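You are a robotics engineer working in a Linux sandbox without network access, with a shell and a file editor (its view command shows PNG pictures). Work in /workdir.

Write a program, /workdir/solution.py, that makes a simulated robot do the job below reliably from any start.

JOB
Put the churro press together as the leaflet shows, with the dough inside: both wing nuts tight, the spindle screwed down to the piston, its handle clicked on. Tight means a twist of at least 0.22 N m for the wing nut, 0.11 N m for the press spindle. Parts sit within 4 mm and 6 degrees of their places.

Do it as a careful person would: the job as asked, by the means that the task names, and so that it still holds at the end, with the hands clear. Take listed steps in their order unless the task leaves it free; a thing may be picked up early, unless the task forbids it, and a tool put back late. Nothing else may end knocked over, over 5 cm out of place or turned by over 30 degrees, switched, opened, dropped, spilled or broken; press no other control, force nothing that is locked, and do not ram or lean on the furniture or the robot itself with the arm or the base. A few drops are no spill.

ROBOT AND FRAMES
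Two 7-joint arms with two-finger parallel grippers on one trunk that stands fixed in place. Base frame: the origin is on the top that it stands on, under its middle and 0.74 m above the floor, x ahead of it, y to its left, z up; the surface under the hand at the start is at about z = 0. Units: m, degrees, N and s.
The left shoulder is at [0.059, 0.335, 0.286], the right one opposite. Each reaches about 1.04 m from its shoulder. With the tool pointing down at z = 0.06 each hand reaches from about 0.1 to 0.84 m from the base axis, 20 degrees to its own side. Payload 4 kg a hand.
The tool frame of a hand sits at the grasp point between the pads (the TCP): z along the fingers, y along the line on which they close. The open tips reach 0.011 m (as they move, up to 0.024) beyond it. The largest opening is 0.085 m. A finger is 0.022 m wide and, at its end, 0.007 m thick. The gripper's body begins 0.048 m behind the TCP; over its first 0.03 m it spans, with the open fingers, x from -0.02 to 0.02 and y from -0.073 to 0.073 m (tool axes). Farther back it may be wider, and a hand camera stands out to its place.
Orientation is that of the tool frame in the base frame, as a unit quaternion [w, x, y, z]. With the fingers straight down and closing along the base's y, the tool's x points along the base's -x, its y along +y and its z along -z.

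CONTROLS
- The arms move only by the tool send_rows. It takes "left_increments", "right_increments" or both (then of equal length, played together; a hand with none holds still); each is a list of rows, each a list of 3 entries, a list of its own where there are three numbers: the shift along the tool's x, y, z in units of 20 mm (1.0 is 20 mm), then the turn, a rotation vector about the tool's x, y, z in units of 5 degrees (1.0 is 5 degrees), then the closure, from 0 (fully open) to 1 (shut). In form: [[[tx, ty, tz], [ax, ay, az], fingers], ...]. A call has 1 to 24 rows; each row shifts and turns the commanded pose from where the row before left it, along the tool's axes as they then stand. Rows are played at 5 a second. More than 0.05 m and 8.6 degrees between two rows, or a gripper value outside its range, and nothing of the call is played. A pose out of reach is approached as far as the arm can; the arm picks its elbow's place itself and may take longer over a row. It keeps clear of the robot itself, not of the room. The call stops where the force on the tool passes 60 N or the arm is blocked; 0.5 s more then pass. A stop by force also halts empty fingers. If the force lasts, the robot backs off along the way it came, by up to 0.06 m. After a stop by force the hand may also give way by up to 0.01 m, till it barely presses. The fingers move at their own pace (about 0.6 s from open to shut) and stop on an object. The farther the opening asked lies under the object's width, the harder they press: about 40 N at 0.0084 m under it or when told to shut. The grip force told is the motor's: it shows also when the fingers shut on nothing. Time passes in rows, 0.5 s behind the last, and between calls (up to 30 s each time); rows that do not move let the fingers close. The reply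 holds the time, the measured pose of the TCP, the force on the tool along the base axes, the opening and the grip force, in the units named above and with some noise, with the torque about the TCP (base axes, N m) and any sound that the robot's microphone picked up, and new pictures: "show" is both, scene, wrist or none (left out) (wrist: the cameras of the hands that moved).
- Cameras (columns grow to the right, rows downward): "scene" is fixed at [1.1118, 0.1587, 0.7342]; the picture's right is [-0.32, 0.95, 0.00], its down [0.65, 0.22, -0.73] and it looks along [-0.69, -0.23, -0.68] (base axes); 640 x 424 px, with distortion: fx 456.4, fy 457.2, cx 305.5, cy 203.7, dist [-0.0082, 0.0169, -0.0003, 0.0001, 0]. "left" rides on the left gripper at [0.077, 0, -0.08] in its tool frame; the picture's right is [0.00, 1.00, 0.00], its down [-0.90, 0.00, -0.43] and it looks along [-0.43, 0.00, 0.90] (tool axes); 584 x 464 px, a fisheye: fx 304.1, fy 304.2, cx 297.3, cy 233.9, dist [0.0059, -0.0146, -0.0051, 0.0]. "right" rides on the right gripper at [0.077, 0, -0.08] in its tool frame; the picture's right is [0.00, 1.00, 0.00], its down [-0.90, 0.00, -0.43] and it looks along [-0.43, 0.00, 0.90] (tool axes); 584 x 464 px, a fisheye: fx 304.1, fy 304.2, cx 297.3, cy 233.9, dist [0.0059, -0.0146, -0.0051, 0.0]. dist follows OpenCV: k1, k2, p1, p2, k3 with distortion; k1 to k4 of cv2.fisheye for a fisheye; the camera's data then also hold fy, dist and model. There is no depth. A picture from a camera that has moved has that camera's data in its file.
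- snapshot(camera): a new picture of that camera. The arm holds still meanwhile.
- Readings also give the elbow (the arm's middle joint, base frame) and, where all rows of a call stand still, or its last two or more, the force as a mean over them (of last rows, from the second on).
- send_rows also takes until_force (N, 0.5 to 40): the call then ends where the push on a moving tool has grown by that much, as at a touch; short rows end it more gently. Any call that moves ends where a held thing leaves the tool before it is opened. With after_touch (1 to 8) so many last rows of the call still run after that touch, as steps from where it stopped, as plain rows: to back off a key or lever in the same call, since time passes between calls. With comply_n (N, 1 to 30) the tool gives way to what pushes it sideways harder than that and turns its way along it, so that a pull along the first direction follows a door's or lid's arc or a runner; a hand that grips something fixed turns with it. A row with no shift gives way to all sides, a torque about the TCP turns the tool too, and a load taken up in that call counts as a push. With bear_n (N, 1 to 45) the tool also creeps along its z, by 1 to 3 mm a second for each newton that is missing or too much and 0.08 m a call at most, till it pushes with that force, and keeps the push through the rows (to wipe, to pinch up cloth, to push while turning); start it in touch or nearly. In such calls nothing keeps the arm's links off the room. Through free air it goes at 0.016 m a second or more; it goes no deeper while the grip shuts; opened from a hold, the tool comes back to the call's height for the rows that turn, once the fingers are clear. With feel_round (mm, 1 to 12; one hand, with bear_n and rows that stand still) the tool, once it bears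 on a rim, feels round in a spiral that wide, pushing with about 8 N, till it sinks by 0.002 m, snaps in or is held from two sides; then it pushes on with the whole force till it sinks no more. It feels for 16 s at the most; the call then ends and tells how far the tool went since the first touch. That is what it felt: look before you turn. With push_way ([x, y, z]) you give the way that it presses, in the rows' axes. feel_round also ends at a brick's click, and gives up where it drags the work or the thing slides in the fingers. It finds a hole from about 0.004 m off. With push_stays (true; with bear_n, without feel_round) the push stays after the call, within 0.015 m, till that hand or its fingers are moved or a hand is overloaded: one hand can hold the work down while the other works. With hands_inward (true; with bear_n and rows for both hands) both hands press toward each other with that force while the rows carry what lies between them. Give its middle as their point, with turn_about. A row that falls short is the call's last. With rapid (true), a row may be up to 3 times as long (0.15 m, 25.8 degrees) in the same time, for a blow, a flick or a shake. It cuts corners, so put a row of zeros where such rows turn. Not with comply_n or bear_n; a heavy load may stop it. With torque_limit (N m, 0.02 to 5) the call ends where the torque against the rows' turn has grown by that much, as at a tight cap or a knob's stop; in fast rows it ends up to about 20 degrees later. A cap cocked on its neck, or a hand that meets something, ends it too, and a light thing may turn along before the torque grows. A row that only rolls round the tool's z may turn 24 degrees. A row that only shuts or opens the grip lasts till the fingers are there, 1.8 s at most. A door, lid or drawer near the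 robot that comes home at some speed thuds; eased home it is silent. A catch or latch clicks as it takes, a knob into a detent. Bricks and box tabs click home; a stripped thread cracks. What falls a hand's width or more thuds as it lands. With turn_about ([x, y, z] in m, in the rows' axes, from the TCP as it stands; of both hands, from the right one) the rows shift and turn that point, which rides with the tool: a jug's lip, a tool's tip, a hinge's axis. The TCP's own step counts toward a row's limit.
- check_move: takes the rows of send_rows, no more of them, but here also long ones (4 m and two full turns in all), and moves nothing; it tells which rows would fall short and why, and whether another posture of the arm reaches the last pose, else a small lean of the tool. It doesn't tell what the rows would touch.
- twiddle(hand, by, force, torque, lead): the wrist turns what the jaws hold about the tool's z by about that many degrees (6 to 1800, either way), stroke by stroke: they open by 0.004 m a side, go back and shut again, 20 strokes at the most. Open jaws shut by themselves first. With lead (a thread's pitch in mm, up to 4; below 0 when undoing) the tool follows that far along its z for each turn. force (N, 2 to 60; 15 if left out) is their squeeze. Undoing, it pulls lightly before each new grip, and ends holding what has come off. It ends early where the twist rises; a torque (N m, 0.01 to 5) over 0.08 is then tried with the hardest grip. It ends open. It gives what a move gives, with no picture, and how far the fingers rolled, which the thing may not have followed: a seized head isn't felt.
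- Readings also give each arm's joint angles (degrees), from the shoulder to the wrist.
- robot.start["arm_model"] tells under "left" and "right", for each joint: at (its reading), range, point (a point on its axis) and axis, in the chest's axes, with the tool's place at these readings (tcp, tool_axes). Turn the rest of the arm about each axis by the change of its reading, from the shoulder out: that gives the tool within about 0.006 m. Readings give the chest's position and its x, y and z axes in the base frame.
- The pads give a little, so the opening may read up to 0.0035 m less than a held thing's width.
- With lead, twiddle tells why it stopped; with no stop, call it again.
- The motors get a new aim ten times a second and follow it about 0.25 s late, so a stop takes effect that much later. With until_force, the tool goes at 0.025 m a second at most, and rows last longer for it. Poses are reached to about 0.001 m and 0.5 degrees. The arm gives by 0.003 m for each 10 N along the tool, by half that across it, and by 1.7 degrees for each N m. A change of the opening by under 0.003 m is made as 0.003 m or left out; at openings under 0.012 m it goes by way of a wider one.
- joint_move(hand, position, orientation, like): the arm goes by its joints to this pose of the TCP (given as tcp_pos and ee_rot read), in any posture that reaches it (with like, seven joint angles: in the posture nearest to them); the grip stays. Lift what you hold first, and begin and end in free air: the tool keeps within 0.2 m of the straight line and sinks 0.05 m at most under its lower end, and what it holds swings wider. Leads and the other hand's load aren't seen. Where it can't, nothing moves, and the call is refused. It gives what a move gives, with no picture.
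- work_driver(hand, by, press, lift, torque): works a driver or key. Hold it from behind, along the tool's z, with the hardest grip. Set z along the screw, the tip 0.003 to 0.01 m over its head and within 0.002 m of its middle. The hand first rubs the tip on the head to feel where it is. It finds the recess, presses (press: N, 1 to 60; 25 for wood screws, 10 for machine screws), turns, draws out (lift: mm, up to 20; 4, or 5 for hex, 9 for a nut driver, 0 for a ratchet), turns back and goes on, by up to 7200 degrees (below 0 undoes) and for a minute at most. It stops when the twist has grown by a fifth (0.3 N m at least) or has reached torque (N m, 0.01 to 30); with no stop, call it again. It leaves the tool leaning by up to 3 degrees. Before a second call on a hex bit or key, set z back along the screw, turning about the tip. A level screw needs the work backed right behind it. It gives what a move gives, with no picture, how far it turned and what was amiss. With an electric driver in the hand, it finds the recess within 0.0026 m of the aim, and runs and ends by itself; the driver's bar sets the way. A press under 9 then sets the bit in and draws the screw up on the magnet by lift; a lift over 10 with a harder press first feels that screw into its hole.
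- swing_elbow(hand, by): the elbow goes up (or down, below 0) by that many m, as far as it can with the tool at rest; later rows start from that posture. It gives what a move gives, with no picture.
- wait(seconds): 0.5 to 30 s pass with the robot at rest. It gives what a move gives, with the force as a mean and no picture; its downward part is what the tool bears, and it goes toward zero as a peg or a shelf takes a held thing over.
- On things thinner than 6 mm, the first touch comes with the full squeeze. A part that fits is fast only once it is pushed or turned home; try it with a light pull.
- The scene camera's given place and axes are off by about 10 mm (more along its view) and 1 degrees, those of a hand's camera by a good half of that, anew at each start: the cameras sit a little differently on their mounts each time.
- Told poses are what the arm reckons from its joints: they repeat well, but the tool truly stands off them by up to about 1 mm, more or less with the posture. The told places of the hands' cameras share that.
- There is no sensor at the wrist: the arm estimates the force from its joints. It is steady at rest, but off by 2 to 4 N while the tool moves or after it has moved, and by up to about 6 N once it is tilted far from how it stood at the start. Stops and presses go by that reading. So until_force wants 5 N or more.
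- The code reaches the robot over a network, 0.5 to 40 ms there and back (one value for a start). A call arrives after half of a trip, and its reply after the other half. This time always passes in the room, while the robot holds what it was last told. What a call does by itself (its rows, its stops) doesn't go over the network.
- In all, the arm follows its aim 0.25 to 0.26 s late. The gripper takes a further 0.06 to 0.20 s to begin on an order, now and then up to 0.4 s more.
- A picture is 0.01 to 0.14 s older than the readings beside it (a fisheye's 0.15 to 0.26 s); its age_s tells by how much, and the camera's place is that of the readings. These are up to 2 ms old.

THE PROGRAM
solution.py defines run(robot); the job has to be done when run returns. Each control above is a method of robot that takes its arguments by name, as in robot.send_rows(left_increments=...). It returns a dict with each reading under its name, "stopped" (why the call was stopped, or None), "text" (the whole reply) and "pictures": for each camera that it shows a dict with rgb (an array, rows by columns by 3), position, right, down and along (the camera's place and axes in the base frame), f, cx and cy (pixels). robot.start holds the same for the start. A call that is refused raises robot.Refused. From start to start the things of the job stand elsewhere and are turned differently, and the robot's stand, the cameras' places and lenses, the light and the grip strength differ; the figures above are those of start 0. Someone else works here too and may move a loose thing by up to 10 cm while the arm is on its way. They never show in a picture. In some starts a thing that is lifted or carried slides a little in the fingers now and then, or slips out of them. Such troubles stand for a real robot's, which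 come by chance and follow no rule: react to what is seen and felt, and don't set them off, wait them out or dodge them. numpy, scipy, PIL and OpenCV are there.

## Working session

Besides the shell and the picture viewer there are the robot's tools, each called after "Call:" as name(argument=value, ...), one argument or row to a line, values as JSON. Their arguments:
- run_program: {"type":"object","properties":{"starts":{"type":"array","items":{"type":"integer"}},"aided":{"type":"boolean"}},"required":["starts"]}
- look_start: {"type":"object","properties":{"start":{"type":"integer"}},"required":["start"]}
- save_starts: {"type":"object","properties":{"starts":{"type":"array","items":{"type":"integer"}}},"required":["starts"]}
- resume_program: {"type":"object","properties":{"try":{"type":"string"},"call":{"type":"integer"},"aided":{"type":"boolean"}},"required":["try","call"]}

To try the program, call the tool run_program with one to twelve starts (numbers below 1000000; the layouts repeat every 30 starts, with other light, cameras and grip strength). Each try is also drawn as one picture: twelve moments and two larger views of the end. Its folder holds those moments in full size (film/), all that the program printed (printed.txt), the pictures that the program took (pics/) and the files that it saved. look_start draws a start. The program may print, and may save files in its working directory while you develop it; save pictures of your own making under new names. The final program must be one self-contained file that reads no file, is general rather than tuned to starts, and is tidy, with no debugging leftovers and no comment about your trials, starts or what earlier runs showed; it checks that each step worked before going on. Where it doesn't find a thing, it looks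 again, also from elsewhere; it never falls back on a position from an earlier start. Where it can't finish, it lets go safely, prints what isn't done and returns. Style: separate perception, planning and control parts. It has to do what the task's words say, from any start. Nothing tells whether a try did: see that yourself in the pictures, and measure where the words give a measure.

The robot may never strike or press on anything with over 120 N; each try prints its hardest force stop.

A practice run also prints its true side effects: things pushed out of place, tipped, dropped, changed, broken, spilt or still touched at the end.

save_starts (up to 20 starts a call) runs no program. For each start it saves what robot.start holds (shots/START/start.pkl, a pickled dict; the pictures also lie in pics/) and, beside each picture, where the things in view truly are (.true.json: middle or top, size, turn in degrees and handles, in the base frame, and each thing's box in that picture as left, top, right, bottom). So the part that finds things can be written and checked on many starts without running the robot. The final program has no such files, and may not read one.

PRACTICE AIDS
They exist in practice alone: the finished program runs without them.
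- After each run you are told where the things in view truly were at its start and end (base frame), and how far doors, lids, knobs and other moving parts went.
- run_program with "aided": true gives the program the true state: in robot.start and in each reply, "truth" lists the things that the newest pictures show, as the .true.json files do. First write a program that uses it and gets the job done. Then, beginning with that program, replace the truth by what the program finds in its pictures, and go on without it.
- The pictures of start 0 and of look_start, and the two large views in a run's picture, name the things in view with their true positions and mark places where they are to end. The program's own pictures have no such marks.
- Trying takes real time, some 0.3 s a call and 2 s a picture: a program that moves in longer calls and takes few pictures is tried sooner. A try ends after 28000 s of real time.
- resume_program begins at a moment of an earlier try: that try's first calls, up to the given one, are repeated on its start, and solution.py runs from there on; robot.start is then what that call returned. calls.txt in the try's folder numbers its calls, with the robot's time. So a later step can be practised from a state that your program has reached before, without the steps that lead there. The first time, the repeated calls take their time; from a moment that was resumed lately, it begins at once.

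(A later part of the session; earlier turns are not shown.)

```bash
cd /workdir; cat src/1_models.py
```

```text
"""Puts the churro press together with two arms and their wrist cameras.

The file has five parts: the models of the things, perception, planning, arm control and the job itself.
Poses are 4 x 4 matrices in the base frame; a thing's own frame has its origin in the middle of its foot.
"""
from contextlib import suppress
from dataclasses import dataclass
from functools import lru_cache
from itertools import product
from operator import itemgetter

import cv2
import numpy as np
from numpy.lib.stride_tricks import sliding_window_view
from numpy.linalg import inv, norm
from scipy.ndimage import gaussian_filter, gaussian_filter1d
from scipy.spatial.transform import Rotation

MM = 0.001
SIDES = ("left", "right")
OTHER = {"left": "right", "right": "left"}


class Setback(Exception):
    """A step did not come off; it may be tried again."""


class Refusal(Setback):
    """The robot did not take an order."""


class Astray(Setback):
    """The part does not stand where it can be taken in the usual way."""


class Slipped(Setback):
    """The held thing has left the fingers."""

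    def __init__(self, thing):
        super().__init__("it slipped out of the fingers")
        self.thing = thing


class Stuck(Exception):
    """The job cannot go on."""


# ======================================================================================================
# Geometry and models
# ======================================================================================================

def frame(position=(0, 0, 0), rotation=np.eye(3)):
    pose = np.eye(4)
    pose[:3, :3], pose[:3, 3] = rotation, position
    return pose


def shift(x=0.0, y=0.0, z=0.0):
    return frame((x, y, z))


def turn(axis, degrees):
    return frame(rotation=Rotation.from_euler(axis, degrees, degrees=True).as_matrix())


def nudge(six):
    """The pose given by a shift and a rotation vector."""
    return frame(six[:3], Rotation.from_rotvec(six[3:]).as_matrix())


def carry(pose, points):
    return np.asarray(points) @ pose[:3, :3].T + pose[:3, 3]


def raised(pose, by):
    return shift(z=by) @ pose


def backed(tool, by):
    return tool @ shift(z=-by)


def at_height(pose, z):
    return raised(pose, z - pose[2, 3])


def wrap(degrees):
    return (degrees + 180.0) % 360.0 - 180.0


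def heading(pose):
    return np.degrees(np.arctan2(pose[1, 0], pose[0, 0]))


def slant(pose):
    return np.degrees(np.arccos(np.clip(pose[2, 2], -1, 1)))


def apart(a, b):
    """Distance and angle in degrees between two poses."""
    return norm(a[:3, 3] - b[:3, 3]), np.degrees(Rotation.from_matrix(a[:3, :3].T @ b[:3, :3]).magnitude())


def towards(origin, goal):
    """A frame at the origin whose z points at the goal."""
    return frame(origin, Rotation.align_vectors([np.subtract(goal, origin)], [(0, 0, 1)])[0].as_matrix())


def upright(pose):
    return shift(*pose[:3, 3]) @ turn("z", heading(pose))


def circle(x, y, z, radius):
    """Points and tangents along a level circle."""
    angle = np.linspace(0, 2 * np.pi, int(np.clip(2800 * radius, 20, 64)), endpoint=False)
    c, s, zero = np.cos(angle), np.sin(angle), 0 * angle
    return np.stack([x + radius * c, y + radius * s, z + zero], 1), np.stack([-s, c, zero], 1)


def line(a, b):
    """Points and tangents along a straight edge, short of its ends."""
    a, way = np.array(a), np.subtract(b, a)
    along = np.linspace(0.12, 0.88, int(np.clip(250 * norm(way), 3, 18)))
    return a + along[:, None] * way, np.tile(way / norm(way), (len(along), 1))


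def slab(start, way, low, high):
    """The stretch of each ray that lies between two planes."""
    way = np.where(np.abs(way) < 1e-9, 1e-9, way)
    a, b = (low - start) / way, (high - start) / way
    return np.minimum(a, b), np.maximum(a, b)


class Round:
    """An upright cylinder or tube, given in mm.

    edges names the lines that show in a picture: t top, f foot, b and u the bore's upper and under mouth, s sides.
    """

    def __init__(self, radius, foot, top, edges="", colour=None, bore=0, x=0):
        self.radius, self.foot, self.top, self.bore, self.x = (MM * v for v in (radius, foot, top, bore, x))
        self.edges, self.colour = edges, colour

    def lines(self, letters, eye=None):
        rings = {"t": (self.top, self.radius), "f": (self.foot, self.radius),
                 "b": (self.top, self.bore), "u": (self.foot, self.bore)}
        found = [circle(self.x, 0, *rings[letter]) for letter in letters if letter in rings]
        if "s" in letters and np.hypot(eye[0] - self.x, eye[1]) > 1.3 * self.radius:
            towards = np.arctan2(eye[1], eye[0] - self.x)
            spread = np.arccos(self.radius / np.hypot(eye[0] - self.x, eye[1]))
            for angle in (towards - spread, towards + spread):
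                x, y = self.x + self.radius * np.cos(angle), self.radius * np.sin(angle)
                found.append(line((x, y, self.foot), (x, y, self.top)))
        return found

    def face(self):
        return circle(self.x, 0, self.top, (self.radius + max(self.bore, 0.3 * self.radius)) / 2)[0][::2]

    def distance(self, points):
        return np.maximum(np.hypot(points[:, 0] - self.x, points[:, 1]) - self.radius,
                          np.maximum(self.foot - points[:, 2], points[:, 2] - self.top))

    def stops(self, start, way, grow):
        """Which of the rays from start to start + way pass through it."""
        flat, flat_way = start[:, :2] - (self.x, 0), way[:, :2]
        a, b = (flat_way ** 2).sum(1) + 1e-12, (flat * flat_way).sum(1)

        def inside(radius):
            half = np.sqrt(np.maximum(b * b - a * ((flat ** 2).sum(1) - radius ** 2), 0))
            return (-b - half) / a, (-b + half) / a

        low, high = slab(start[:, 2], way[:, 2], self.foot - grow, self.top + grow)
        enters, leaves = inside(self.radius + grow)
        enters, leaves = np.maximum(np.maximum(low, enters), 0), np.minimum(np.minimum(high, leaves), 1)
        hit = enters < leaves
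        if self.bore:
            opens, closes = inside(self.bore - grow)
            hit &= (enters < opens) | (leaves > closes)
        return hit


class Block:
    """A box between the given limits in mm; edges as for Round."""

    def __init__(self, xs, ys, zs, edges="", colour=None):
        self.low, self.high = MM * np.sort(np.array([xs, ys, zs], float)).T
        self.foot, self.top, self.edges, self.colour = self.low[2], self.high[2], edges, colour

    def lines(self, letters, eye=None):
        (x0, y0, _), (x1, y1, _) = self.low, self.high
        corners = [(x0, y0), (x1, y0), (x1, y1), (x0, y1)]
        level = [line((*corners[i - 1], z), (*corners[i], z))
                 for letter, z in (("t", self.top), ("f", self.foot)) if letter in letters for i in range(4)]
        return level + [line((*corner, self.foot), (*corner, self.top)) for corner in corners if "s" in letters]

    def face(self):
        middle, size = (self.low + self.high) / 2, self.high - self.low
        xs, ys = (middle[i] + size[i] * np.linspace(-0.38, 0.38, count) if count > 1 else middle[i:i + 1]
                  for i, count in enumerate(np.clip(size[:2] / (6, 14) / MM, (4, 1), 7).astype(int)))
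        return np.array([(x, y, self.top) for x in xs for y in ys])

    def distance(self, points):
        return np.maximum(self.low - points, points - self.high).max(1)

    def stops(self, start, way, grow):
        enters, leaves = slab(start, way, self.low - grow, self.high + grow)
        return np.maximum(enters.max(1), 0) < np.minimum(leaves.min(1), 1)


class Laid:
    """A shape that is stretched, turned and shifted by a matrix."""

    def __init__(self, shape, matrix):
        self.shape, self.matrix, self.back = shape, matrix, inv(matrix)
        self.edges, self.colour = shape.edges, shape.colour

    def lines(self, letters, eye=(0, 0, 0)):
        return [(carry(self.matrix, points), tangents @ self.matrix[:3, :3].T)
                for points, tangents in self.shape.lines(letters, carry(self.back, eye))]

    def face(self):
        return carry(self.matrix, self.shape.face())

    def stops(self, start, way, grow):
        return self.shape.stops(carry(self.back, start), way @ self.back[:3, :3].T, grow)


@dataclass(frozen=True, eq=False)
class Model:
    """What a thing looks like. A round one has no heading; the others look alike after half a turn."""
    shapes: tuple
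    is_round: bool = False

    @property
    def height(self):
        return max(shape.top for shape in self.shapes)


@dataclass(eq=False)
class Thing:
    model: Model
    pose: np.ndarray
    worth: float = 0.0    # how well it fitted the picture it was last seen in, from 0 to 1

    @property
    def place(self):
        return self.pose[:3, 3]


def moved(things, by):
    return [Thing(thing.model, by @ thing.pose) for thing in things]


def facing(thing, yaw):
    """The thing's pose, given the heading nearest to yaw among those at which it looks the same."""
    by = wrap(yaw - heading(thing.pose))
    return thing.pose @ turn("z", by if thing.model.is_round else 180 * (abs(by) > 90))


@lru_cache(maxsize=64)
def surface(model):
    """Points spread over the tops and sides of a model."""
    points = []
    for shape in model.shapes:
        rim = np.vstack([found for found, _ in shape.lines("t")])[::2]
        points += [shape.face(), *(rim - (0, 0, down) for down in np.arange(0, shape.top - shape.foot, 0.012))]
    return np.vstack(points)


@lru_cache(maxsize=64)
def rims(model):
    """Points along all level edges of a model."""
    return np.vstack([points for shape in model.shapes for points, _ in shape.lines("tf")])


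def middle_of(model):
    return (rims(model).min(0) + rims(model).max(0)) / 2


@lru_cache(maxsize=64)
def core(model):
    """Some points that lie within a model's outline from whatever side it is seen."""
    return 0.25 * middle_of(model) + 0.75 * rims(model)[::max(1, len(rims(model)) // 20)]


def surfaces(things):
    return np.vstack([carry(thing.pose, surface(thing.model)) for thing in things])


def clearance(things, points):
    """The least distance, up to 4 cm, from these things to these points; below zero where one is inside."""
    least = 0.04
    for thing in things:
        near, edges = carry(inv(thing.pose), points), rims(thing.model)
        near = near[((near > edges.min(0) - 0.04) & (near < edges.max(0) + 0.04)).all(1)]
        if len(near):
            least = min(least, *(shape.distance(near).min() for shape in thing.model.shapes))
    return least


def room_between(some, others):
    return min(clearance(some, surfaces(others)), clearance(others, surfaces(some)))


STUD = 55
STAND = Model((
    Block((-85, 85), (-70, 70), (0, 11.6), "tf", "red"),
    Round(34.3, 53, 73.4, "tb", bore=30.2), Round(31, 53, 62.5, "b", bore=17),
    *(shape for x in (-STUD, STUD) for shape in (
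        Round(11, 48, 66, x=x), Block((0.6 * x, x), (-7, 7), (53, 63)),
        Round(7.2, 12, 66, x=x), Round(7.2, 66, 176.8, "ts", x=x), Round(3.9, 177, 203.5, "ts", x=x)))))
NOZZLE = Model((
    Round(27.6, 0, 3.7, "t", "brass", bore=23), Round(23.2, 4, 17.9, "ts", bore=17.9),
    Round(21.5, 17, 20.1, "b", "brass", bore=17.9), Round(18, 0, 4.9, "b", "brass", bore=12)), True)
BARREL = Model((Round(27.4, 0, 87.2, "tbs", bore=23.9),), True)
DOUGH = Model((Round(21.7, 2.8, 43, "tf"), Round(21.9, 4, 41, "s"), Round(19, 41, 45, "", "cream")), True)
PISTON = Model((Round(23.4, 1, 11.5, "tf", "pale", bore=9), Round(8.9, 11.5, 46.4, "ts", "pale")), True)
CROSSBAR = Model((
    Block((-70, 70), (-14.9, 14.9), (0.3, 13.7), "tf"), Round(10.9, 0, 14.8, "tb", "brass", bore=6.4),
    *(shape for x in (-1, 1) for shape in (
        Round(4.7, 13, 13.9, "t", x=x * STUD), Block((15 * x, 48 * x), (-14, 14), (12, 13.8), "", "pale")))))
NUT = Model((
    Round(8.3, 0.7, 11.5, "tfbs", "brass", bore=4.4),
    *(shape for x in (-1, 1) for shape in (
        Block((8 * x, 14 * x), (-2, 2), (2, 14)), Block((13.5 * x, 17.9 * x), (-1.9, 1.9), (8, 18.8), "t", "brass")))))
SPINDLE = Model((
    Round(5.9, 0, 22), Round(5.9, 22, 46, "s"), Round(14.6, 47, 58.2, "ts", "busy", bore=5), Round(4.8, 58, 70, "s"),
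    Round(3.7, 70, 71.5, "t")), True)
HANDLE = Model((
    Round(11.7, 0.1, 16.5, "fs"), Round(10.1, 16.5, 20.3, "t", "black"),
    *(Block((12 * x, 53.8 * x), (-7.6, 7.6), (4.3, 14.9), "tf", "black") for x in (-1, 1))))
LEAFLET = Model((
    *(Block((-210, 210), (0.53 * z - 97, 0.53 * z - 95), (0, z), "t" * (z in (1, 265)), "pale") for z in range(1, 266, 33)),
    *(Block((75, 165), (0.53 * z - 97, 0.53 * z - 95), (0, z), "", "red") for z in (18, 62))))
ARM_BASE = Model((Round(70, 0, 600),))
SPINDLE_HOLDER = Model((Round(10.5, 0, 22),))

# The parts with the edges that show from any side, for when they have fallen.
WING = shift(12.3 * MM, 0, 11 * MM) @ turn("y", -56) @ turn("x", 90) @ np.diag([1.3, 0.7, 1, 1])
LEVER = shift(z=10 * MM) @ turn("y", 90) @ np.diag([0.78, 1, 1, 1])
ALL_ROUND = {
    NOZZLE: Model((Round(27.6, 0, 3.7, "tfs", "brass"), Round(23.1, 4, 19, "tbs", "brass", bore=17.9)), True),
    BARREL: Model((Round(27.4, 0.4, 87.6, "tfbus", bore=23.9),), True),
    DOUGH: Model((Round(21.8, 0.8, 44.2, "tfs", "cream"),), True),
    PISTON: Model((Round(23.3, 0.3, 11.7, "tfs", "pale"), Round(8.9, 11.7, 47, "ts", "pale")), True),
    CROSSBAR: Model((
        Block((-70, 70), (-14.9, 14.9), (0.1, 13.9), "tfs", "pale"), Round(10.9, 0, 14.8, "tbu", "brass", bore=6.4),
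        *(Round(4.7, 0.1, 13.9, "tf", x=x) for x in (-STUD, STUD)))),
    NUT: Model((
        Round(8.3, 0.2, 11.8, "tfbus", "brass", bore=4.2),
        *(Laid(Round(7.5, -1.9, 1.9, "tf", "brass"), turn("z", yaw) @ WING) for yaw in (0, 180)))),
    SPINDLE: Model((Round(5.7, 0.3, 45, "fs", "busy"), Round(14.6, 45, 58, "tfs"), Round(4.8, 58, 71.5, "ts")), True),
    HANDLE: Model((
        Round(11.8, 0.2, 17, "fus", "black", bore=5), Round(10.4, 16.5, 20, "t"),
        *(Laid(Round(8.2, 12, 54.5, "ts", "black"), turn("z", yaw) @ LEVER) for yaw in (0, 180)))),
}

TRAY_FLOOR = 4 * MM
FULL_GAP = 85.5 * MM
DOWN = frame(rotation=np.diag([-1.0, 1.0, -1.0]))


def tip_reach(gap):
    """How far the finger tips stand out beyond the TCP: they swing on arcs."""
    return -0.033 + np.sqrt(0.0575 ** 2 - (gap / 2 - 0.0055) ** 2)


@lru_cache(maxsize=64)
def jaws(gap):
    """The front of the hand, which shows in its own camera, in the tool frame."""
    half, tip = gap / 2 / MM, tip_reach(gap) / MM
    fingers = (shape for y in (-1, 1) for shape in (
        Block((-11, 11), (y * half, y * (half + 8)), (tip - 12, tip)),
        Block((-12, 12), (y * half, y * (half + 20)), (tip - 42, tip - 12)),
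        Block((-20, 20), (y * (half + 1), y * 75), (-100, tip - 42))))
    return Model((*fingers, Block((-20, 20), (-45, 45), (-100, -48)), Round(37.5, -140, -72)))


@lru_cache(maxsize=64)
def gripper(gap):
    """The whole hand with its camera and wrist, in the tool frame."""
    return Model((*jaws(gap).shapes, Block((-56, -30), (-20, 20), (-118, -82)), Block((35, 98), (-16, 16), (-139, -84)),
                  Block((35, 70), (-45, 45), (-162, -139)), Round(47, -360, -140)))


@dataclass(frozen=True)
class Part:
    """How a part is held and where it goes. Lengths in mm; heights on the stand are those of the part's foot."""
    name: str
    model: Model
    width: float          # across the place where it is gripped
    tips: float           # height of the finger tips over its foot
    guide: str            # the thing that centres it
    entry: float          # height at which it meets its guide
    release: float        # height at which it is let go
    seat: float           # height at which it ends
    x: float = 0          # offset along the line of the posts
    squeeze: float = 0    # opening that holds it; 0 is the full grip
    spread: float = 24    # extra opening for the approach
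    pitch: float = 0      # of its thread
    twist: float = 0      # N m that the wrist must be seen to shed as it lets go of the tightened part
    on_dough: bool = False

    @property
    def rest(self):
        """The height at which it comes to rest when it is let go."""
        return self.release if self.pitch else self.seat

    @property
    def ways_round(self):
        """The headings on the stand at which it may be put in."""
        return range(0, 360, 15 if self.model.is_round or self.pitch else 180)


PARTS = (
    Part("nozzle", NOZZLE, 45.7, 12, "stand", 73.4, 63, 63),
    Part("barrel", BARREL, 54.8, 63, "nozzle", 83, 67, 67, spread=22),
    Part("dough", DOUGH, 44.4, 31, "barrel", 155, 127, 83, squeeze=40.3, on_dough=True),
    Part("piston", PISTON, 17.7, 31, "barrel", 155, 130, 128, on_dough=True),
    Part("crossbar", CROSSBAR, 29.9, 2.5, "stand", 205, 178, 178),
    Part("first wing nut", NUT, 16.7, 2.5, "stand", 205, 199.5, 192, x=STUD, pitch=1.25, twist=0.3),
    Part("second wing nut", NUT, 16.7, 2.5, "stand", 205, 199.5, 192, x=-STUD, pitch=1.25, twist=0.3),
    Part("spindle", SPINDLE, 29.6, 45, "crossbar", 192, 186.5, 176, pitch=1.75, twist=0.18),
    Part("handle", HANDLE, 24, 2.5, "spindle", 248, 237, 236),
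)

# Other places by which a fallen part can be picked up: the width, x and z there (mm) and the way that the pads close.
ALONG, ACROSS, UPRIGHT = (1, 0, 0), (0, 1, 0), (0, 0, 1)
PINCHES = {
    NOZZLE: [(55.2, 0, 2, ACROSS)],
    BARREL: [(54.8, 0, 22, ACROSS)],
    DOUGH: [(44.4, 0, 19, ACROSS)],
    PISTON: [(46.6, 0, 6, ACROSS)],
    CROSSBAR: [(29.9, 35, 7, ACROSS), (29.9, 50, 7, ACROSS), (14, 45, 7, UPRIGHT)],
    NUT: [(12.5, 17, 18, (0.83, 0, -0.56)), (38, 0, 13, ALONG)],
    SPINDLE: [(11.7, 0, z, ACROSS) for z in (25, 18, 9)],
    HANDLE: [(16, 38, 10, ACROSS), (12.5, 44, 10, UPRIGHT)],
}
REVERSIBLE = (BARREL, DOUGH, HANDLE)
```

```bash
cd /workdir; cat src/5_job.py
```

```text
# ======================================================================================================
# The job
# ======================================================================================================

PARK = np.array([0.27, 0.51, 0.42])
PARK_POSTURE = (-40, 0, 0, 90, 0, 90, 0)
MEETING_POSTURE = (0, 20, 0, 90, -50, 80, 0)
ATTEMPTS = 7
STROKE_START, STROKE_END = 110, -70
SEATED_TWIST = 0.35     # N m; the readings stray by up to 0.15
NUT_TWIST = 0.48
SPINDLE_TWIST = 0.14    # the pads slip on the knob before it gets much tighter
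WING_PLAY = 28          # degrees by which the pads slip round a nut's hub before they meet its wings
PROBES = [(0, 0), *((1.3 * MM * np.cos(a), 1.3 * MM * np.sin(a)) for a in np.radians([0, 180, 60, 240, 120, 300]))]


class Job:
    def __init__(self, robot):
        self.link = Link(robot)
        self.arms = {side: Arm(self.link, side) for side in SIDES}
        self.reaches = {side: arm.reach for side, arm in self.arms.items()}
        self.bench = Bench([reach.shoulder for reach in self.reaches.values()])
        self.scene = Camera(robot.start["pictures"]["scene"])
        self.scenes = []          # pictures from before anything was moved; in the last the arms are parked
        self.arm = None           # the arm that is not parked
        self.calibrated = set()
        self.searched = set()
        self.astray = set()       # models of which one may have fallen
        self.trail = []           # places where the part in work has been
        self.chosen = None
        self.failed = []
        self.taken_from = None
        self.axis = None
        self.done = []

    # Moving about

    def travel(self, goal):
        self.arm.follow(self.arm.route(goal, self.bench.obstacles()))

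    def parking_pose(self, arm):
        return arm.reach.pointing_down(PARK * (1, np.sign(arm.reach.shoulder[1]), 1))

    def park(self):
        arm = self.arm
        if arm:
            arm.gap = FULL_GAP
            try:
                self.travel(self.parking_pose(arm))
            except Setback:
                self.park_by_joints(arm)
            self.arm = None

    def park_by_joints(self, arm):
        """Parks an arm with its elbow up, from whatever posture."""
        if arm.aim[2, 3] < OVER_EVERYTHING - 0.01:
            arm.play(arm.reach.way(arm.aim, straight(arm.aim, at_height(arm.aim, OVER_EVERYTHING))))
        arm.go_by_joints(self.parking_pose(arm), PARK_POSTURE)

    def use(self, side):
        """Makes this arm the working one; the other goes out of the way."""
        if self.arm is not self.arms[side]:
            self.park()
            self.arm = self.arms[side]
        if side not in self.calibrated:
            self.calibrate()
        return self.arm

    def easiest_side(self, place):
        """The arm that gets to this place best with its fingers straight down."""
        def cost(arm):
            tool = arm.reach.pointing_down(place)
            return min(arm.reach.strain(tool), 100 + apart(tool, arm.reach.within(tool))[0]) - (arm is self.arm)
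        return min(self.arms.values(), key=cost).side

    def look_down(self, place, z, roll=0):
        self.arm.gap = FULL_GAP
        self.travel(self.arm.reach.within(self.arm.reach.pointing_down((*place[:2], z), roll)))
        return self.arm.look()

    # Finding things

    def look_at_scene(self):
        self.park()
        for arm in self.arms.values():
            self.park_by_joints(arm)
        return View(self.link.call("snapshot", camera="scene")["pictures"]["scene"], self.scene)

    def get_ready(self):
        """Parks both arms with their elbows up and finds the stand and the trays roughly."""
        pictures = self.link.readings["pictures"]
        views = [arm.view(pictures[arm.side]) for arm in self.arms.values()]
        self.scenes = [View(pictures["scene"], self.scene), self.look_at_scene()]
        views += self.scenes
        lookouts = [(arm, (x, y * np.sign(arm.reach.shoulder[1]), OVER_EVERYTHING))
                    for arm in self.arms.values() for x, y in ((0.55, 0.05), (0.5, 0.35))]
        while True:
            plates = [middle for middle, area in patches(views, "red", (0.45, 0), 0.5) if area > 0.009]
            self.bench.trays = [middle for middle, area in patches(views, "tray", (0.45, 0), 0.5)[:2] if area > 0.02]
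            if (plates and len(self.bench.trays) == 2) or not lookouts:
                break
            arm, place = lookouts.pop()
            arm.follow(straight(arm.aim, arm.reach.within(arm.reach.pointing_down(place))))
            views.append(arm.look())
            arm.follow(straight(arm.aim, self.parking_pose(arm)))
        if not plates:
            raise Stuck("the stand is nowhere to be seen")
        self.bench.stand = Thing(STAND, shift(*plates[0]))

    def calibrate(self):
        """Looks at the stand with the hand turned four ways to learn how the camera sits on its mount."""
        bench, sightings = self.bench, []
        z = bench.top() + 0.06
        for roll in (-40, -120, 40, 120, 80, 0, -80, -130):
            view = self.look_down(bench.stand.place, z, roll)
            poses = propose(STAND, view, bench.stand.place, 0.12, 0, 2)
            stand = max((fit(Thing(STAND, pose), view, bench.parts_on(Thing(STAND, pose)), UNCALIBRATED) for pose in poses),
                        key=lambda thing: thing.worth)
            if stand.worth > GOOD_FIT:
                sightings = [(v, s) for v, s in sightings if norm(s.place - stand.place) < 0.035] + [(view, stand)]
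                bench.stand = Thing(STAND, at_height(upright(facing(stand, heading(bench.stand.pose))), 0))
            if len(sightings) >= 4:
                stand, worth = calibrate(self.arm.camera, sightings[-4:], bench)
                if worth > GOOD_FIT:
                    bench.stand = stand
                    self.calibrated.add(self.arm.side)
                    return
                self.arm.camera.mount = np.eye(4)
        raise Stuck(f"the {self.arm.side} camera does not make out the stand")

    def hunt(self, part):
        """Looks over the trays, then about the stand, until the part is found."""
        bench = self.bench
        shoulder = (self.arm or self.arms["right"]).reach.shoulder[:2]
        trays = sorted(bench.trays, key=lambda tray: (tuple(tray) in self.searched, norm(tray - shoulder)))
        for roll, centre in [(roll, centre) for roll in (0, 100, -100) for centre in [*trays, bench.stand.place[:2]]]:
            if any(thing.model is part.model for thing in bench.loose):
                return
            self.use(self.easiest_side((*centre, 0.2)))
            bench.survey(self.look_down(centre, 0.27, roll), centre, 0.2)
            self.searched.add(tuple(centre))
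        if not any(thing.model is part.model for thing in bench.loose):
            raise Astray("it is not on a tray")

    def look_at_press(self):
        view = self.arm.look()
        if not self.bench.see_stand(view, self.arm.held):
            raise Setback("the stand is not where it was")
        return view

    # Taking a part

    def choose(self, found):
        """The cheapest of these plans that its arm can follow; that arm becomes the working one."""
        def cost(plan):
            gaps = [apart(plan.tool, failed.tool) for failed in self.failed if failed.side == plan.side]
            tries = sum(distance < 0.03 and angle < 25 for distance, angle in gaps)
            ready = self.arm is self.arms[plan.side]
            return plan.cost + 5 * tries + (abs(wrap(yaw_of(plan.tool) - yaw_of(self.arm.aim))) / 500 if ready else 2)

        found = sorted(found, key=cost)[:40]
        for plan in sorted(found, key=lambda plan: plan.side != found[0].side):
            arm = self.use(plan.side)
            if arm.can_follow(arm.route(plan.tool, self.bench.obstacles())):
                self.chosen = plan
                return plan
        raise Astray("neither hand gets at it")

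    def plan(self, part):
        self.hunt(part)
        things = [thing for thing in self.bench.loose if thing.model is part.model]
        self.trail += [thing.place for thing in things]
        return self.choose([plan for thing in things for plan in plans(part, thing, self.bench, self.reaches)])

    def take(self, part):
        """Takes the part off its tray. Gives the way round at which it is to go on the stand."""
        plan, arm = self.plan(part), self.arm
        arm.gap = open_gap(part)
        self.travel(arm.reach.within(at_height(plan.tool, OVER_LOOSE_PARTS + 0.035)))
        arm.raise_elbow()
        self.bench.survey(arm.look(), plan.thing.place, 0.14)

        plan, arm = self.plan(part), self.arm
        arm.gap = open_gap(part)
        hold, over = holding(part, plan.lean), part.model.height - part.tips * MM + 0.012
        self.travel(raised(plan.tool, over))
        thing = fit(plan.thing, arm.look(), self.bench.things(without=plan.thing), ON_TABLE)
        if thing.worth < GOOD_FIT:
            raise Setback("it is not where it was")
        pose = at_height(upright(facing(thing, plan.yaw)), TRAY_FLOOR)
        arm.move(raised(pose @ hold, over - 0.006))
        arm.reach_in(pose @ hold)
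        arm.grip(part)
        arm.load = Thing(part.model, inv(arm.pose) @ facing(thing, plan.yaw))
        arm.load.pose[1, 3] = 0
        self.bench.loose.remove(plan.thing)
        self.taken_from = pose
        if part.model is SPINDLE:
            self.bench.fixtures.setdefault("holder", Thing(SPINDLE_HOLDER, pose))
        self.see_load(arm.look())
        return plan.way_round

    def see_load(self, view):
        """Brings up to date how the part lies in the fingers."""
        arm = self.arm
        thing = fit(arm.held[0], view, (), IN_HAND)
        slid = fit(arm.held[0], view, (), LOOSELY)
        if slid.worth > thing.worth + 0.12:
            thing = fit(slid, view, (), LOOSELY)
        if thing.worth > GOOD_FIT:
            arm.load = Thing(thing.model, inv(arm.pose) @ thing.pose, thing.worth)
        return thing.worth > GOOD_FIT

    # Fetching a part that has fallen

    def look_about(self, spot):
        """Pictures of a spot from three sides, from as near as the things around it allow."""
        arm, views = self.use(self.easiest_side((*spot, 0.15))), []
        arm.gap, obstacles = FULL_GAP, self.bench.obstacles()
        for roll in (-110, 0, 110, -55, 55):
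            tools = (arm.reach.within(arm.reach.pointing_down((*spot, z), roll)) for z in np.arange(0.135, OVER_EVERYTHING, 0.015))
            tool = next((tool for tool in tools if room_between([Thing(gripper(FULL_GAP), tool)], obstacles) > 0.035), None)
            if len(views) < 3 and tool is not None and arm.can_follow(arm.route(tool, obstacles)):
                with suppress(Setback):
                    self.travel(tool)
                views.append(arm.look())
        return views

    def likely_spots(self, part):
        """Where the part has been and where the scene has changed, then the stand, then all round its last place."""
        bench, view = self.bench, self.look_at_scene()
        align(self.scenes[-1], bench.stand)
        bench.fixtures["leaflet"] = find_leaflet([view, *self.scenes])
        last = (self.trail or [bench.stand.place])[-1][:2]
        clues = [*novelties(self.scenes[-1], view, bench.things()), *(place[:2] for place in self.trail),
                 *(thing.place[:2] for thing in bench.loose if thing.model is part.model)]
        around = square_grid(last, 4 * TILE, 4 * TILE).reshape(-1, 2)
        spots = []
        for spot in [*sorted(clues, key=lambda clue: norm(clue - last)), bench.stand.place[:2], *around]:
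            if norm(spot - last) < 0.6 and all(norm(spot - other) > TILE for other in spots):
                spots.append(spot)
        return spots

    def rummage(self, part):
        """Finds the part in whatever attitude. A doubtful find is taken only if further looking gives no better one."""
        bench, finds = self.bench, []
        for count, spot in enumerate(self.likely_spots(part)):
            views = self.look_about(spot)
            places = [(*spot + corner, TRAY_FLOOR) for corner in product((-TILE, TILE), repeat=2)]
            if views and norm(spot - bench.stand.place[:2]) <= TILE:
                bench.see_stand(views[-1])
                places = bench.resting_places()
            thing = search_fallen(ALL_ROUND[part.model], views, np.array(places), bench.still_there(views, but=part.model))
            finds += [(thing, views[len(views) // 2])] if thing else []
            thing, view = max(finds, key=lambda find: find[0].worth, default=(None, None))
            if thing and thing.worth > SURE_FIT - 0.02 * min(count, 5):
                bench.survey(view, thing.place, 0.14)
                bench.loose = [other for other in bench.loose if clearance([other], carry(thing.pose, core(thing.model))) > 2 * MM]
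                return thing
        self.astray.discard(part.model)
        raise Setback("it is nowhere to be seen")

    def pick_up(self, part):
        """Finds a part that may have fallen and lifts it, as best it can be gripped. Gives the plan it followed."""
        bench, thing = self.bench, self.rummage(part)
        self.trail.append(thing.place)
        rescue = self.choose([way for pose in ways_up(part, thing.pose) for way in rescues(part, pose, bench, self.reaches)])
        arm = self.arm
        arm.gap = rescue.grip.gap
        self.travel(arm.reach.within(raised(backed(rescue.tool, STAND_OFF), 0.07)))
        arm.raise_elbow()
        self.travel(backed(rescue.tool, STAND_OFF))
        seen = fit(thing, arm.look(), bench.press().values(), ON_TABLE[[0, 0, 0, 3, 3, 3]] / 2)
        if seen.worth < 0.45:
            raise Setback("it is not where it was")
        tool = shift(*(seen.pose - thing.pose)[:2, 3]) @ rescue.tool
        arm.move(backed(tool, 0.03))
        arm.reach_in(tool)
        arm.grip(part, rescue.grip.width)
        arm.load = Thing(part.model, inv(rescue.grip.hold))
        self.taken_from = arm.held[0].pose
        arm.move(backed(tool, STAND_OFF))
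        return rescue

    def stand_up(self, rescue):
        """Sets the held part down again, this time on its foot."""
        arm = self.arm
        self.travel(raised(rescue.setting, 0.012))
        arm.lower(rescue.setting, 6)
        arm.let_go((rescue.grip.width + LETTING_GO) * MM)
        arm.move(backed(arm.aim, STAND_OFF))

    def retrieve(self, part):
        """Gets a part that may have fallen into a hand, the right way up. Gives the way round for the stand."""
        for side in set(SIDES) - self.calibrated:
            self.use(side)
        rescue = self.pick_up(part)
        if rescue.setting is not None:
            self.stand_up(rescue)
            rescue = self.pick_up(part)
        if rescue.setting is not None:
            self.stand_up(rescue)
            raise Setback("it did not stay upright")
        if rescue.taking is not None:
            self.hand_over(part, rescue)
            self.taken_from = shift(*self.trail[0][:2], TRAY_FLOOR) @ turn("z", heading(self.arm.held[0].pose))
        self.see_load(self.arm.look())
        return self.best_way_round(part)

    def meet(self, part, rescue, giver, taker):
        """Brings the two hands before each other, high over the table."""
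        for pose in meetings(part, rescue):
            with suppress(Refusal):
                giver.go_by_joints(pose @ rescue.grip.hold, MEETING_POSTURE)
                taker.go_by_joints(backed(pose @ rescue.taking, 0.12), MEETING_POSTURE)
                if taker.can_follow(straight(taker.aim, pose @ rescue.taking, 0.02)):
                    return
                taker.go_by_joints(self.parking_pose(taker), PARK_POSTURE)
        raise Setback("the hands do not get to each other")

    def hand_over(self, part, rescue):
        """Passes the held part to the other hand, which takes it the right way up."""
        giver, taker = self.arm, self.arms[OTHER[rescue.side]]
        self.travel(self.parking_pose(giver))
        taker.gap, taking = open_gap(part), rescue.taking
        try:
            self.meet(part, rescue, giver, taker)
            views = [giver.look()]
            for distance in (0.08, 0.045):
                taker.move(backed(giver.held[0].pose @ taking, distance))
                views.append(taker.look())
                thing = fit_pinched(giver.held[0], giver.pose, views, [giver.hand])
                giver.load = Thing(part.model, inv(giver.pose) @ thing.pose)
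            taker.move(backed(thing.pose @ taking, 0.035))
            taker.reach_in(thing.pose @ taking)
            taker.grip(part)
            giver.let_go((rescue.grip.width + LETTING_GO) * MM)
            taker.load, self.arm = Thing(part.model, inv(taking)), taker
        finally:
            for arm in sorted((giver, taker), key=lambda arm: bool(arm.load)):
                if not arm.load:
                    arm.set_fingers(max(arm.gap, open_gap(part) * (arm is taker)))
                if norm(arm.aim[:3, 3] - MEETING) < 0.1:
                    arm.play(straight(arm.aim, backed(arm.aim, 0.08), 0.02))
                arm.go_by_joints(self.parking_pose(arm), PARK_POSTURE)

    # Putting it on the stand

    def best_way_round(self, part):
        return cheapest(placings(part, self.bench, self.arm.reach, inv(self.arm.load.pose)))[1] or 0

    def tool_for(self, part, height, way_round):
        return self.bench.seat(part, height) @ turn("z", way_round) @ inv(self.arm.load.pose)

    def line_up(self, part):
        """Looks at the stand, the part's guide and the part in the fingers."""
        view, bench = self.look_at_press(), self.bench
        if not self.see_load(view) and self.arm.reading("grasp_force") < 0.5:
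            self.arm.lose_load()
        for guide in bench.fitted:
            if guide.name == part.guide:
                thing = bench.see_part(guide, view, IN_HAND, self.arm.held)
                if thing.worth > 0.65 and share_shown(thing, view, self.arm.held) > 0.4:
                    bench.fitted[guide] = inv(bench.stand.pose) @ thing.pose

    def put_in(self, part, way_round):
        """Carries the held part over its place and lowers it in, without letting go."""
        arm, bench = self.arm, self.bench
        height = passing_height(part, bench)
        for _ in range(3):
            before = bench.stand.pose
            self.travel(arm.reach.within(self.tool_for(part, height + 10, way_round)))
            self.line_up(part)
            if apart(before, bench.stand.pose)[0] < 0.01:
                break
            way_round = self.best_way_round(part)
        arm.move(self.tool_for(part, height, way_round))
        for probe in PROBES if part.on_dough else PROBES[:3]:
            arm.move(self.tool_for(part, part.entry + 12, way_round))
            self.line_up(part)
            arm.move(shift(*probe) @ self.tool_for(part, part.entry + 5, way_round))
            goal = shift(*probe) @ self.tool_for(part, part.release, way_round)
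            touched = arm.lower(goal if part.on_dough else raised(goal, -6 * MM), 6 if part.on_dough else 7)
            far_enough = goal[2, 3] + min(5, (part.entry - part.release) / 2) * MM
            if touched and not part.on_dough and arm.pose[2, 3] > far_enough:
                arm.press(10, 3, feel_round=4)
            if arm.pose[2, 3] < far_enough:
                return
            arm.rise(self.tool_for(part, part.entry + 12, way_round)[2, 3] - arm.aim[2, 3])
        raise Setback("it does not go in")

    def note_fitted(self, part, height, thing=None):
        stand = self.bench.stand.pose
        way_round = heading((thing or self.arm.held[0]).pose) - heading(stand)
        self.bench.fitted[part] = inv(stand) @ self.bench.seat(part, height) @ turn("z", way_round)

    def withdraw(self, part):
        """Lets go and draws the hand up till it is clear of the press."""
        arm = self.arm
        arm.let_go(open_gap(part))
        arm.rise(self.bench.top() + 0.045 - arm.aim[2, 3])

    def confirm(self, part, height, least=GOOD_FIT):
        """Looks whether the part sits in its place at this height, if need be from other sides."""
        bench = self.bench
        for roll in (None, 0, 90, -90):
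            if roll is not None:
                self.look_down(bench.seat(part, 0)[:3, 3], bench.top() + 0.045, roll)
            view = self.look_at_press()
            thing = bench.see_part(part, view, ON_PRESS)
            off = inv(bench.seat(part, height)) @ thing.pose
            if thing.worth * min(1, 2 * likeness(thing, view, ())) > least and norm(off[:3, 3]) < 3.5 * MM:
                bench.fitted[part] = inv(bench.stand.pose) @ thing.pose
                return
        raise Setback("it is not seen in its place")

    # Screwing and clicking

    def grip_on_press(self, part, roll):
        """Takes hold of a part that sits on the press, with the fingers straight down and about this roll."""
        bench = self.bench
        hold = holding(part, 0)
        arm = self.use(self.easiest_side((bench.press()[part.name].pose @ hold)[:3, 3]))

        def tool():
            thing = bench.press()[part.name]
            return upright(facing(thing, yaw_of(arm.reach.pointing_down(thing.place, roll)))) @ hold

        arm.gap = open_gap(part)
        over = part.model.height - part.tips * MM + 0.012
        self.travel(arm.reach.within(raised(tool(), over)))
        thing = bench.see_part(part, self.look_at_press(), ON_PRESS)
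        if thing.worth > GOOD_FIT:
            bench.fitted[part] = inv(bench.stand.pose) @ thing.pose
        arm.move(raised(tool(), over - 0.006))
        arm.reach_in(tool())
        arm.grip(part)
        arm.load = Thing(part.model, inv(hold))

    def roll(self, degrees, pace, z=None, **options):
        """Turns the tool clockwise about its upright axis. Tells whether it was stopped."""
        aim = self.arm.aim
        goal = shift(*self.axis, aim[2, 3] if z is None else z) @ turn("z", yaw_of(aim) - degrees) @ DOWN
        return bool(self.arm.play(straight(aim, goal, spin=-degrees, turn_pace=pace), **options))

    def screw(self, part):
        """Screws the held part down, half a turn at a stroke, until it is tight."""
        arm, bench = self.arm, self.bench
        self.axis = arm.aim[:2, 3]
        start = bench.fitted[part][2, 3]
        grip_height = arm.aim[2, 3] - start
        to_go = (start / MM - part.seat) / part.pitch * 360
        turned, free, binds = 0, [], 0
        tighten = self.tighten_nut if part.model is NUT else self.tighten_spindle

        def height(degrees):
            return max(part.seat * MM, start - degrees / 360 * part.pitch * MM)

        while turned < to_go + 900 and binds < 4:
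            before = arm.reach.roll(arm.aim)
            if before < STROKE_END + 3:
                load = arm.load
                arm.let_go(open_gap(part) + 0.01 * (part.model is NUT))
                self.roll(-180, 23)
                arm.grip(part)
                arm.load = load
                continue
            stroke = before - STROKE_END
            stopped = self.roll(stroke, 23 if turned + stroke < to_go - 200 else 12, grip_height + height(turned + stroke),
                                torque_limit=SEATED_TWIST)
            turned += before - arm.reach.roll(arm.aim)
            self.note_fitted(part, height(turned) / MM)
            binds += stopped
            if not stopped:
                free.append(arm.reading("torque")[2])
            seated = turned > to_go + 270 or (stopped and height(turned) < (part.seat + 2.5) * MM)
            if seated and tighten(np.median(free or [0.08])):
                self.note_fitted(part, part.seat)
                twist = arm.twist()
                arm.let_go(open_gap(part))
                if twist - arm.twist() > part.twist:
                    return
                break
        raise Setback("it does not get tight")

    def tighten_nut(self, free):
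        """Turns on in small steps till the pads drive the wings hard enough. Tells whether they did."""
        arm = self.arm
        for step in (8, 8, *[3] * 13):
            self.roll(step, 8)
            if arm.twist() - free > NUT_TWIST:
                arm.load = Thing(NUT, turn("z", -WING_PLAY) @ arm.load.pose)
                return True
        return False

    def tighten_spindle(self, free):
        """Turns on with the pads slipping on the knob. Tells whether that took a twist."""
        twists = []
        for _ in range(2):
            self.roll(12, 6)
            twists.append(self.arm.twist() - free)
        return np.mean(twists) > SPINDLE_TWIST

    def click(self, part):
        """Presses on the handle's hub with shut fingers until it is heard to snap."""
        bench = self.bench
        place = bench.seat(part, part.release)[:3, 3] + (0, 0, part.model.height + tip_reach(0))
        arm = self.use(self.easiest_side(place))
        arm.gap = 0
        self.travel(arm.reach.within(arm.reach.pointing_down(place + (0, 0, 0.025))))
        self.look_at_press()
        tool = arm.reach.pointing_down((*bench.seat(part, 0)[:2, 3], place[2]))
        arm.move(raised(tool, 0.008))
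        arm.lower(raised(tool, -0.008), 6)
        for force in (14, 24, 34, 45, 45):
            if self.snapped():
                break
            arm.press(force, 8)
        arm.rise(0.04 + arm.pose[2, 3] - arm.aim[2, 3])
        if not self.snapped():
            raise Setback("it was not heard to click")

    def snapped(self):
        return any("snap" in sound or "click" in sound for sound in self.link.sounds)

    # The steps

    def fit_part(self, part):
        bench = self.bench
        self.link.sounds.clear()
        if part not in bench.fitted:
            fallen = part.model in self.astray
            self.put_in(part, self.retrieve(part) if fallen else self.take(part))
            self.note_fitted(part, part.rest)
            if fallen or not part.pitch or slant(self.arm.aim) < 176:
                self.withdraw(part)
                self.confirm(part, part.rest)
        if part.pitch:
            if not self.arm.load:
                self.grip_on_press(part, STROKE_START - 90 * (part.model is NUT))
            self.screw(part)
            self.withdraw(part)
        elif part.model is HANDLE:
            self.click(part)
            self.arm.set_fingers(FULL_GAP)
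        else:
            return
        self.confirm(part, part.seat)

    def put_back(self, part):
        """Sets the held part down where it was taken."""
        arm = self.arm
        tool = self.taken_from @ inv(arm.load.pose)
        self.travel(arm.reach.within(raised(tool, 0.015)))
        arm.lower(raised(tool, -0.008 * (not part.squeeze)), 6)

    def free_hand(self, part):
        arm = self.arm
        if arm.load and part not in self.bench.fitted:
            arm.rise(0.02)
            self.put_back(part)
        arm.let_go(max(open_gap(part), arm.gap, min(FULL_GAP, arm.reading("finger_gap") + 0.01)))
        arm.rise(0.05)

    def recover(self, part, setback):
        """Frees the hand after a setback and sees whether the part is on the press or has to be searched for."""
        bench = self.bench
        self.failed += [self.chosen] * bool(self.chosen)
        for _ in range(3):
            try:
                if self.arm:
                    self.free_hand(part)
                break
            except Setback as trouble:
                setback = trouble if isinstance(trouble, Slipped) else setback
        astray, least = isinstance(setback, (Astray, Slipped)), GOOD_FIT
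        if isinstance(setback, Slipped):
            self.trail.append(setback.thing.place)
            if part not in bench.fitted and norm((setback.thing.pose - bench.seat(part, 0))[:2, 3]) < 0.06:
                self.note_fitted(part, part.rest, setback.thing)
                least = SURE_FIT
        if part in bench.fitted:
            try:
                self.confirm(part, bench.fitted[part][2, 3] / MM, least)
                return
            except Setback:
                del bench.fitted[part]
                self.trail.append(bench.stand.place)
                astray = True
        if astray:
            self.astray.add(part.model)

    def run(self):
        self.get_ready()
        for part in PARTS:
            self.trail, self.failed = [], []
            for _ in range(ATTEMPTS):
                try:
                    self.fit_part(part)
                    break
                except Setback as setback:
                    print(f"{part.name}: {setback}")
                    self.recover(part, setback)
            else:
                raise Stuck(f"the {part.name} could not be fitted")
            self.done.append(part)
            print(f"{part.name}: done")


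def run(robot):
    job = Job(robot)
    try:
        job.run()
    except (Stuck, Setback) as reason:
        print(f"Giving up: {reason}. Not done:", ", ".join(part.name for part in PARTS if part not in job.done))
    with suppress(Setback):
        job.park()
```

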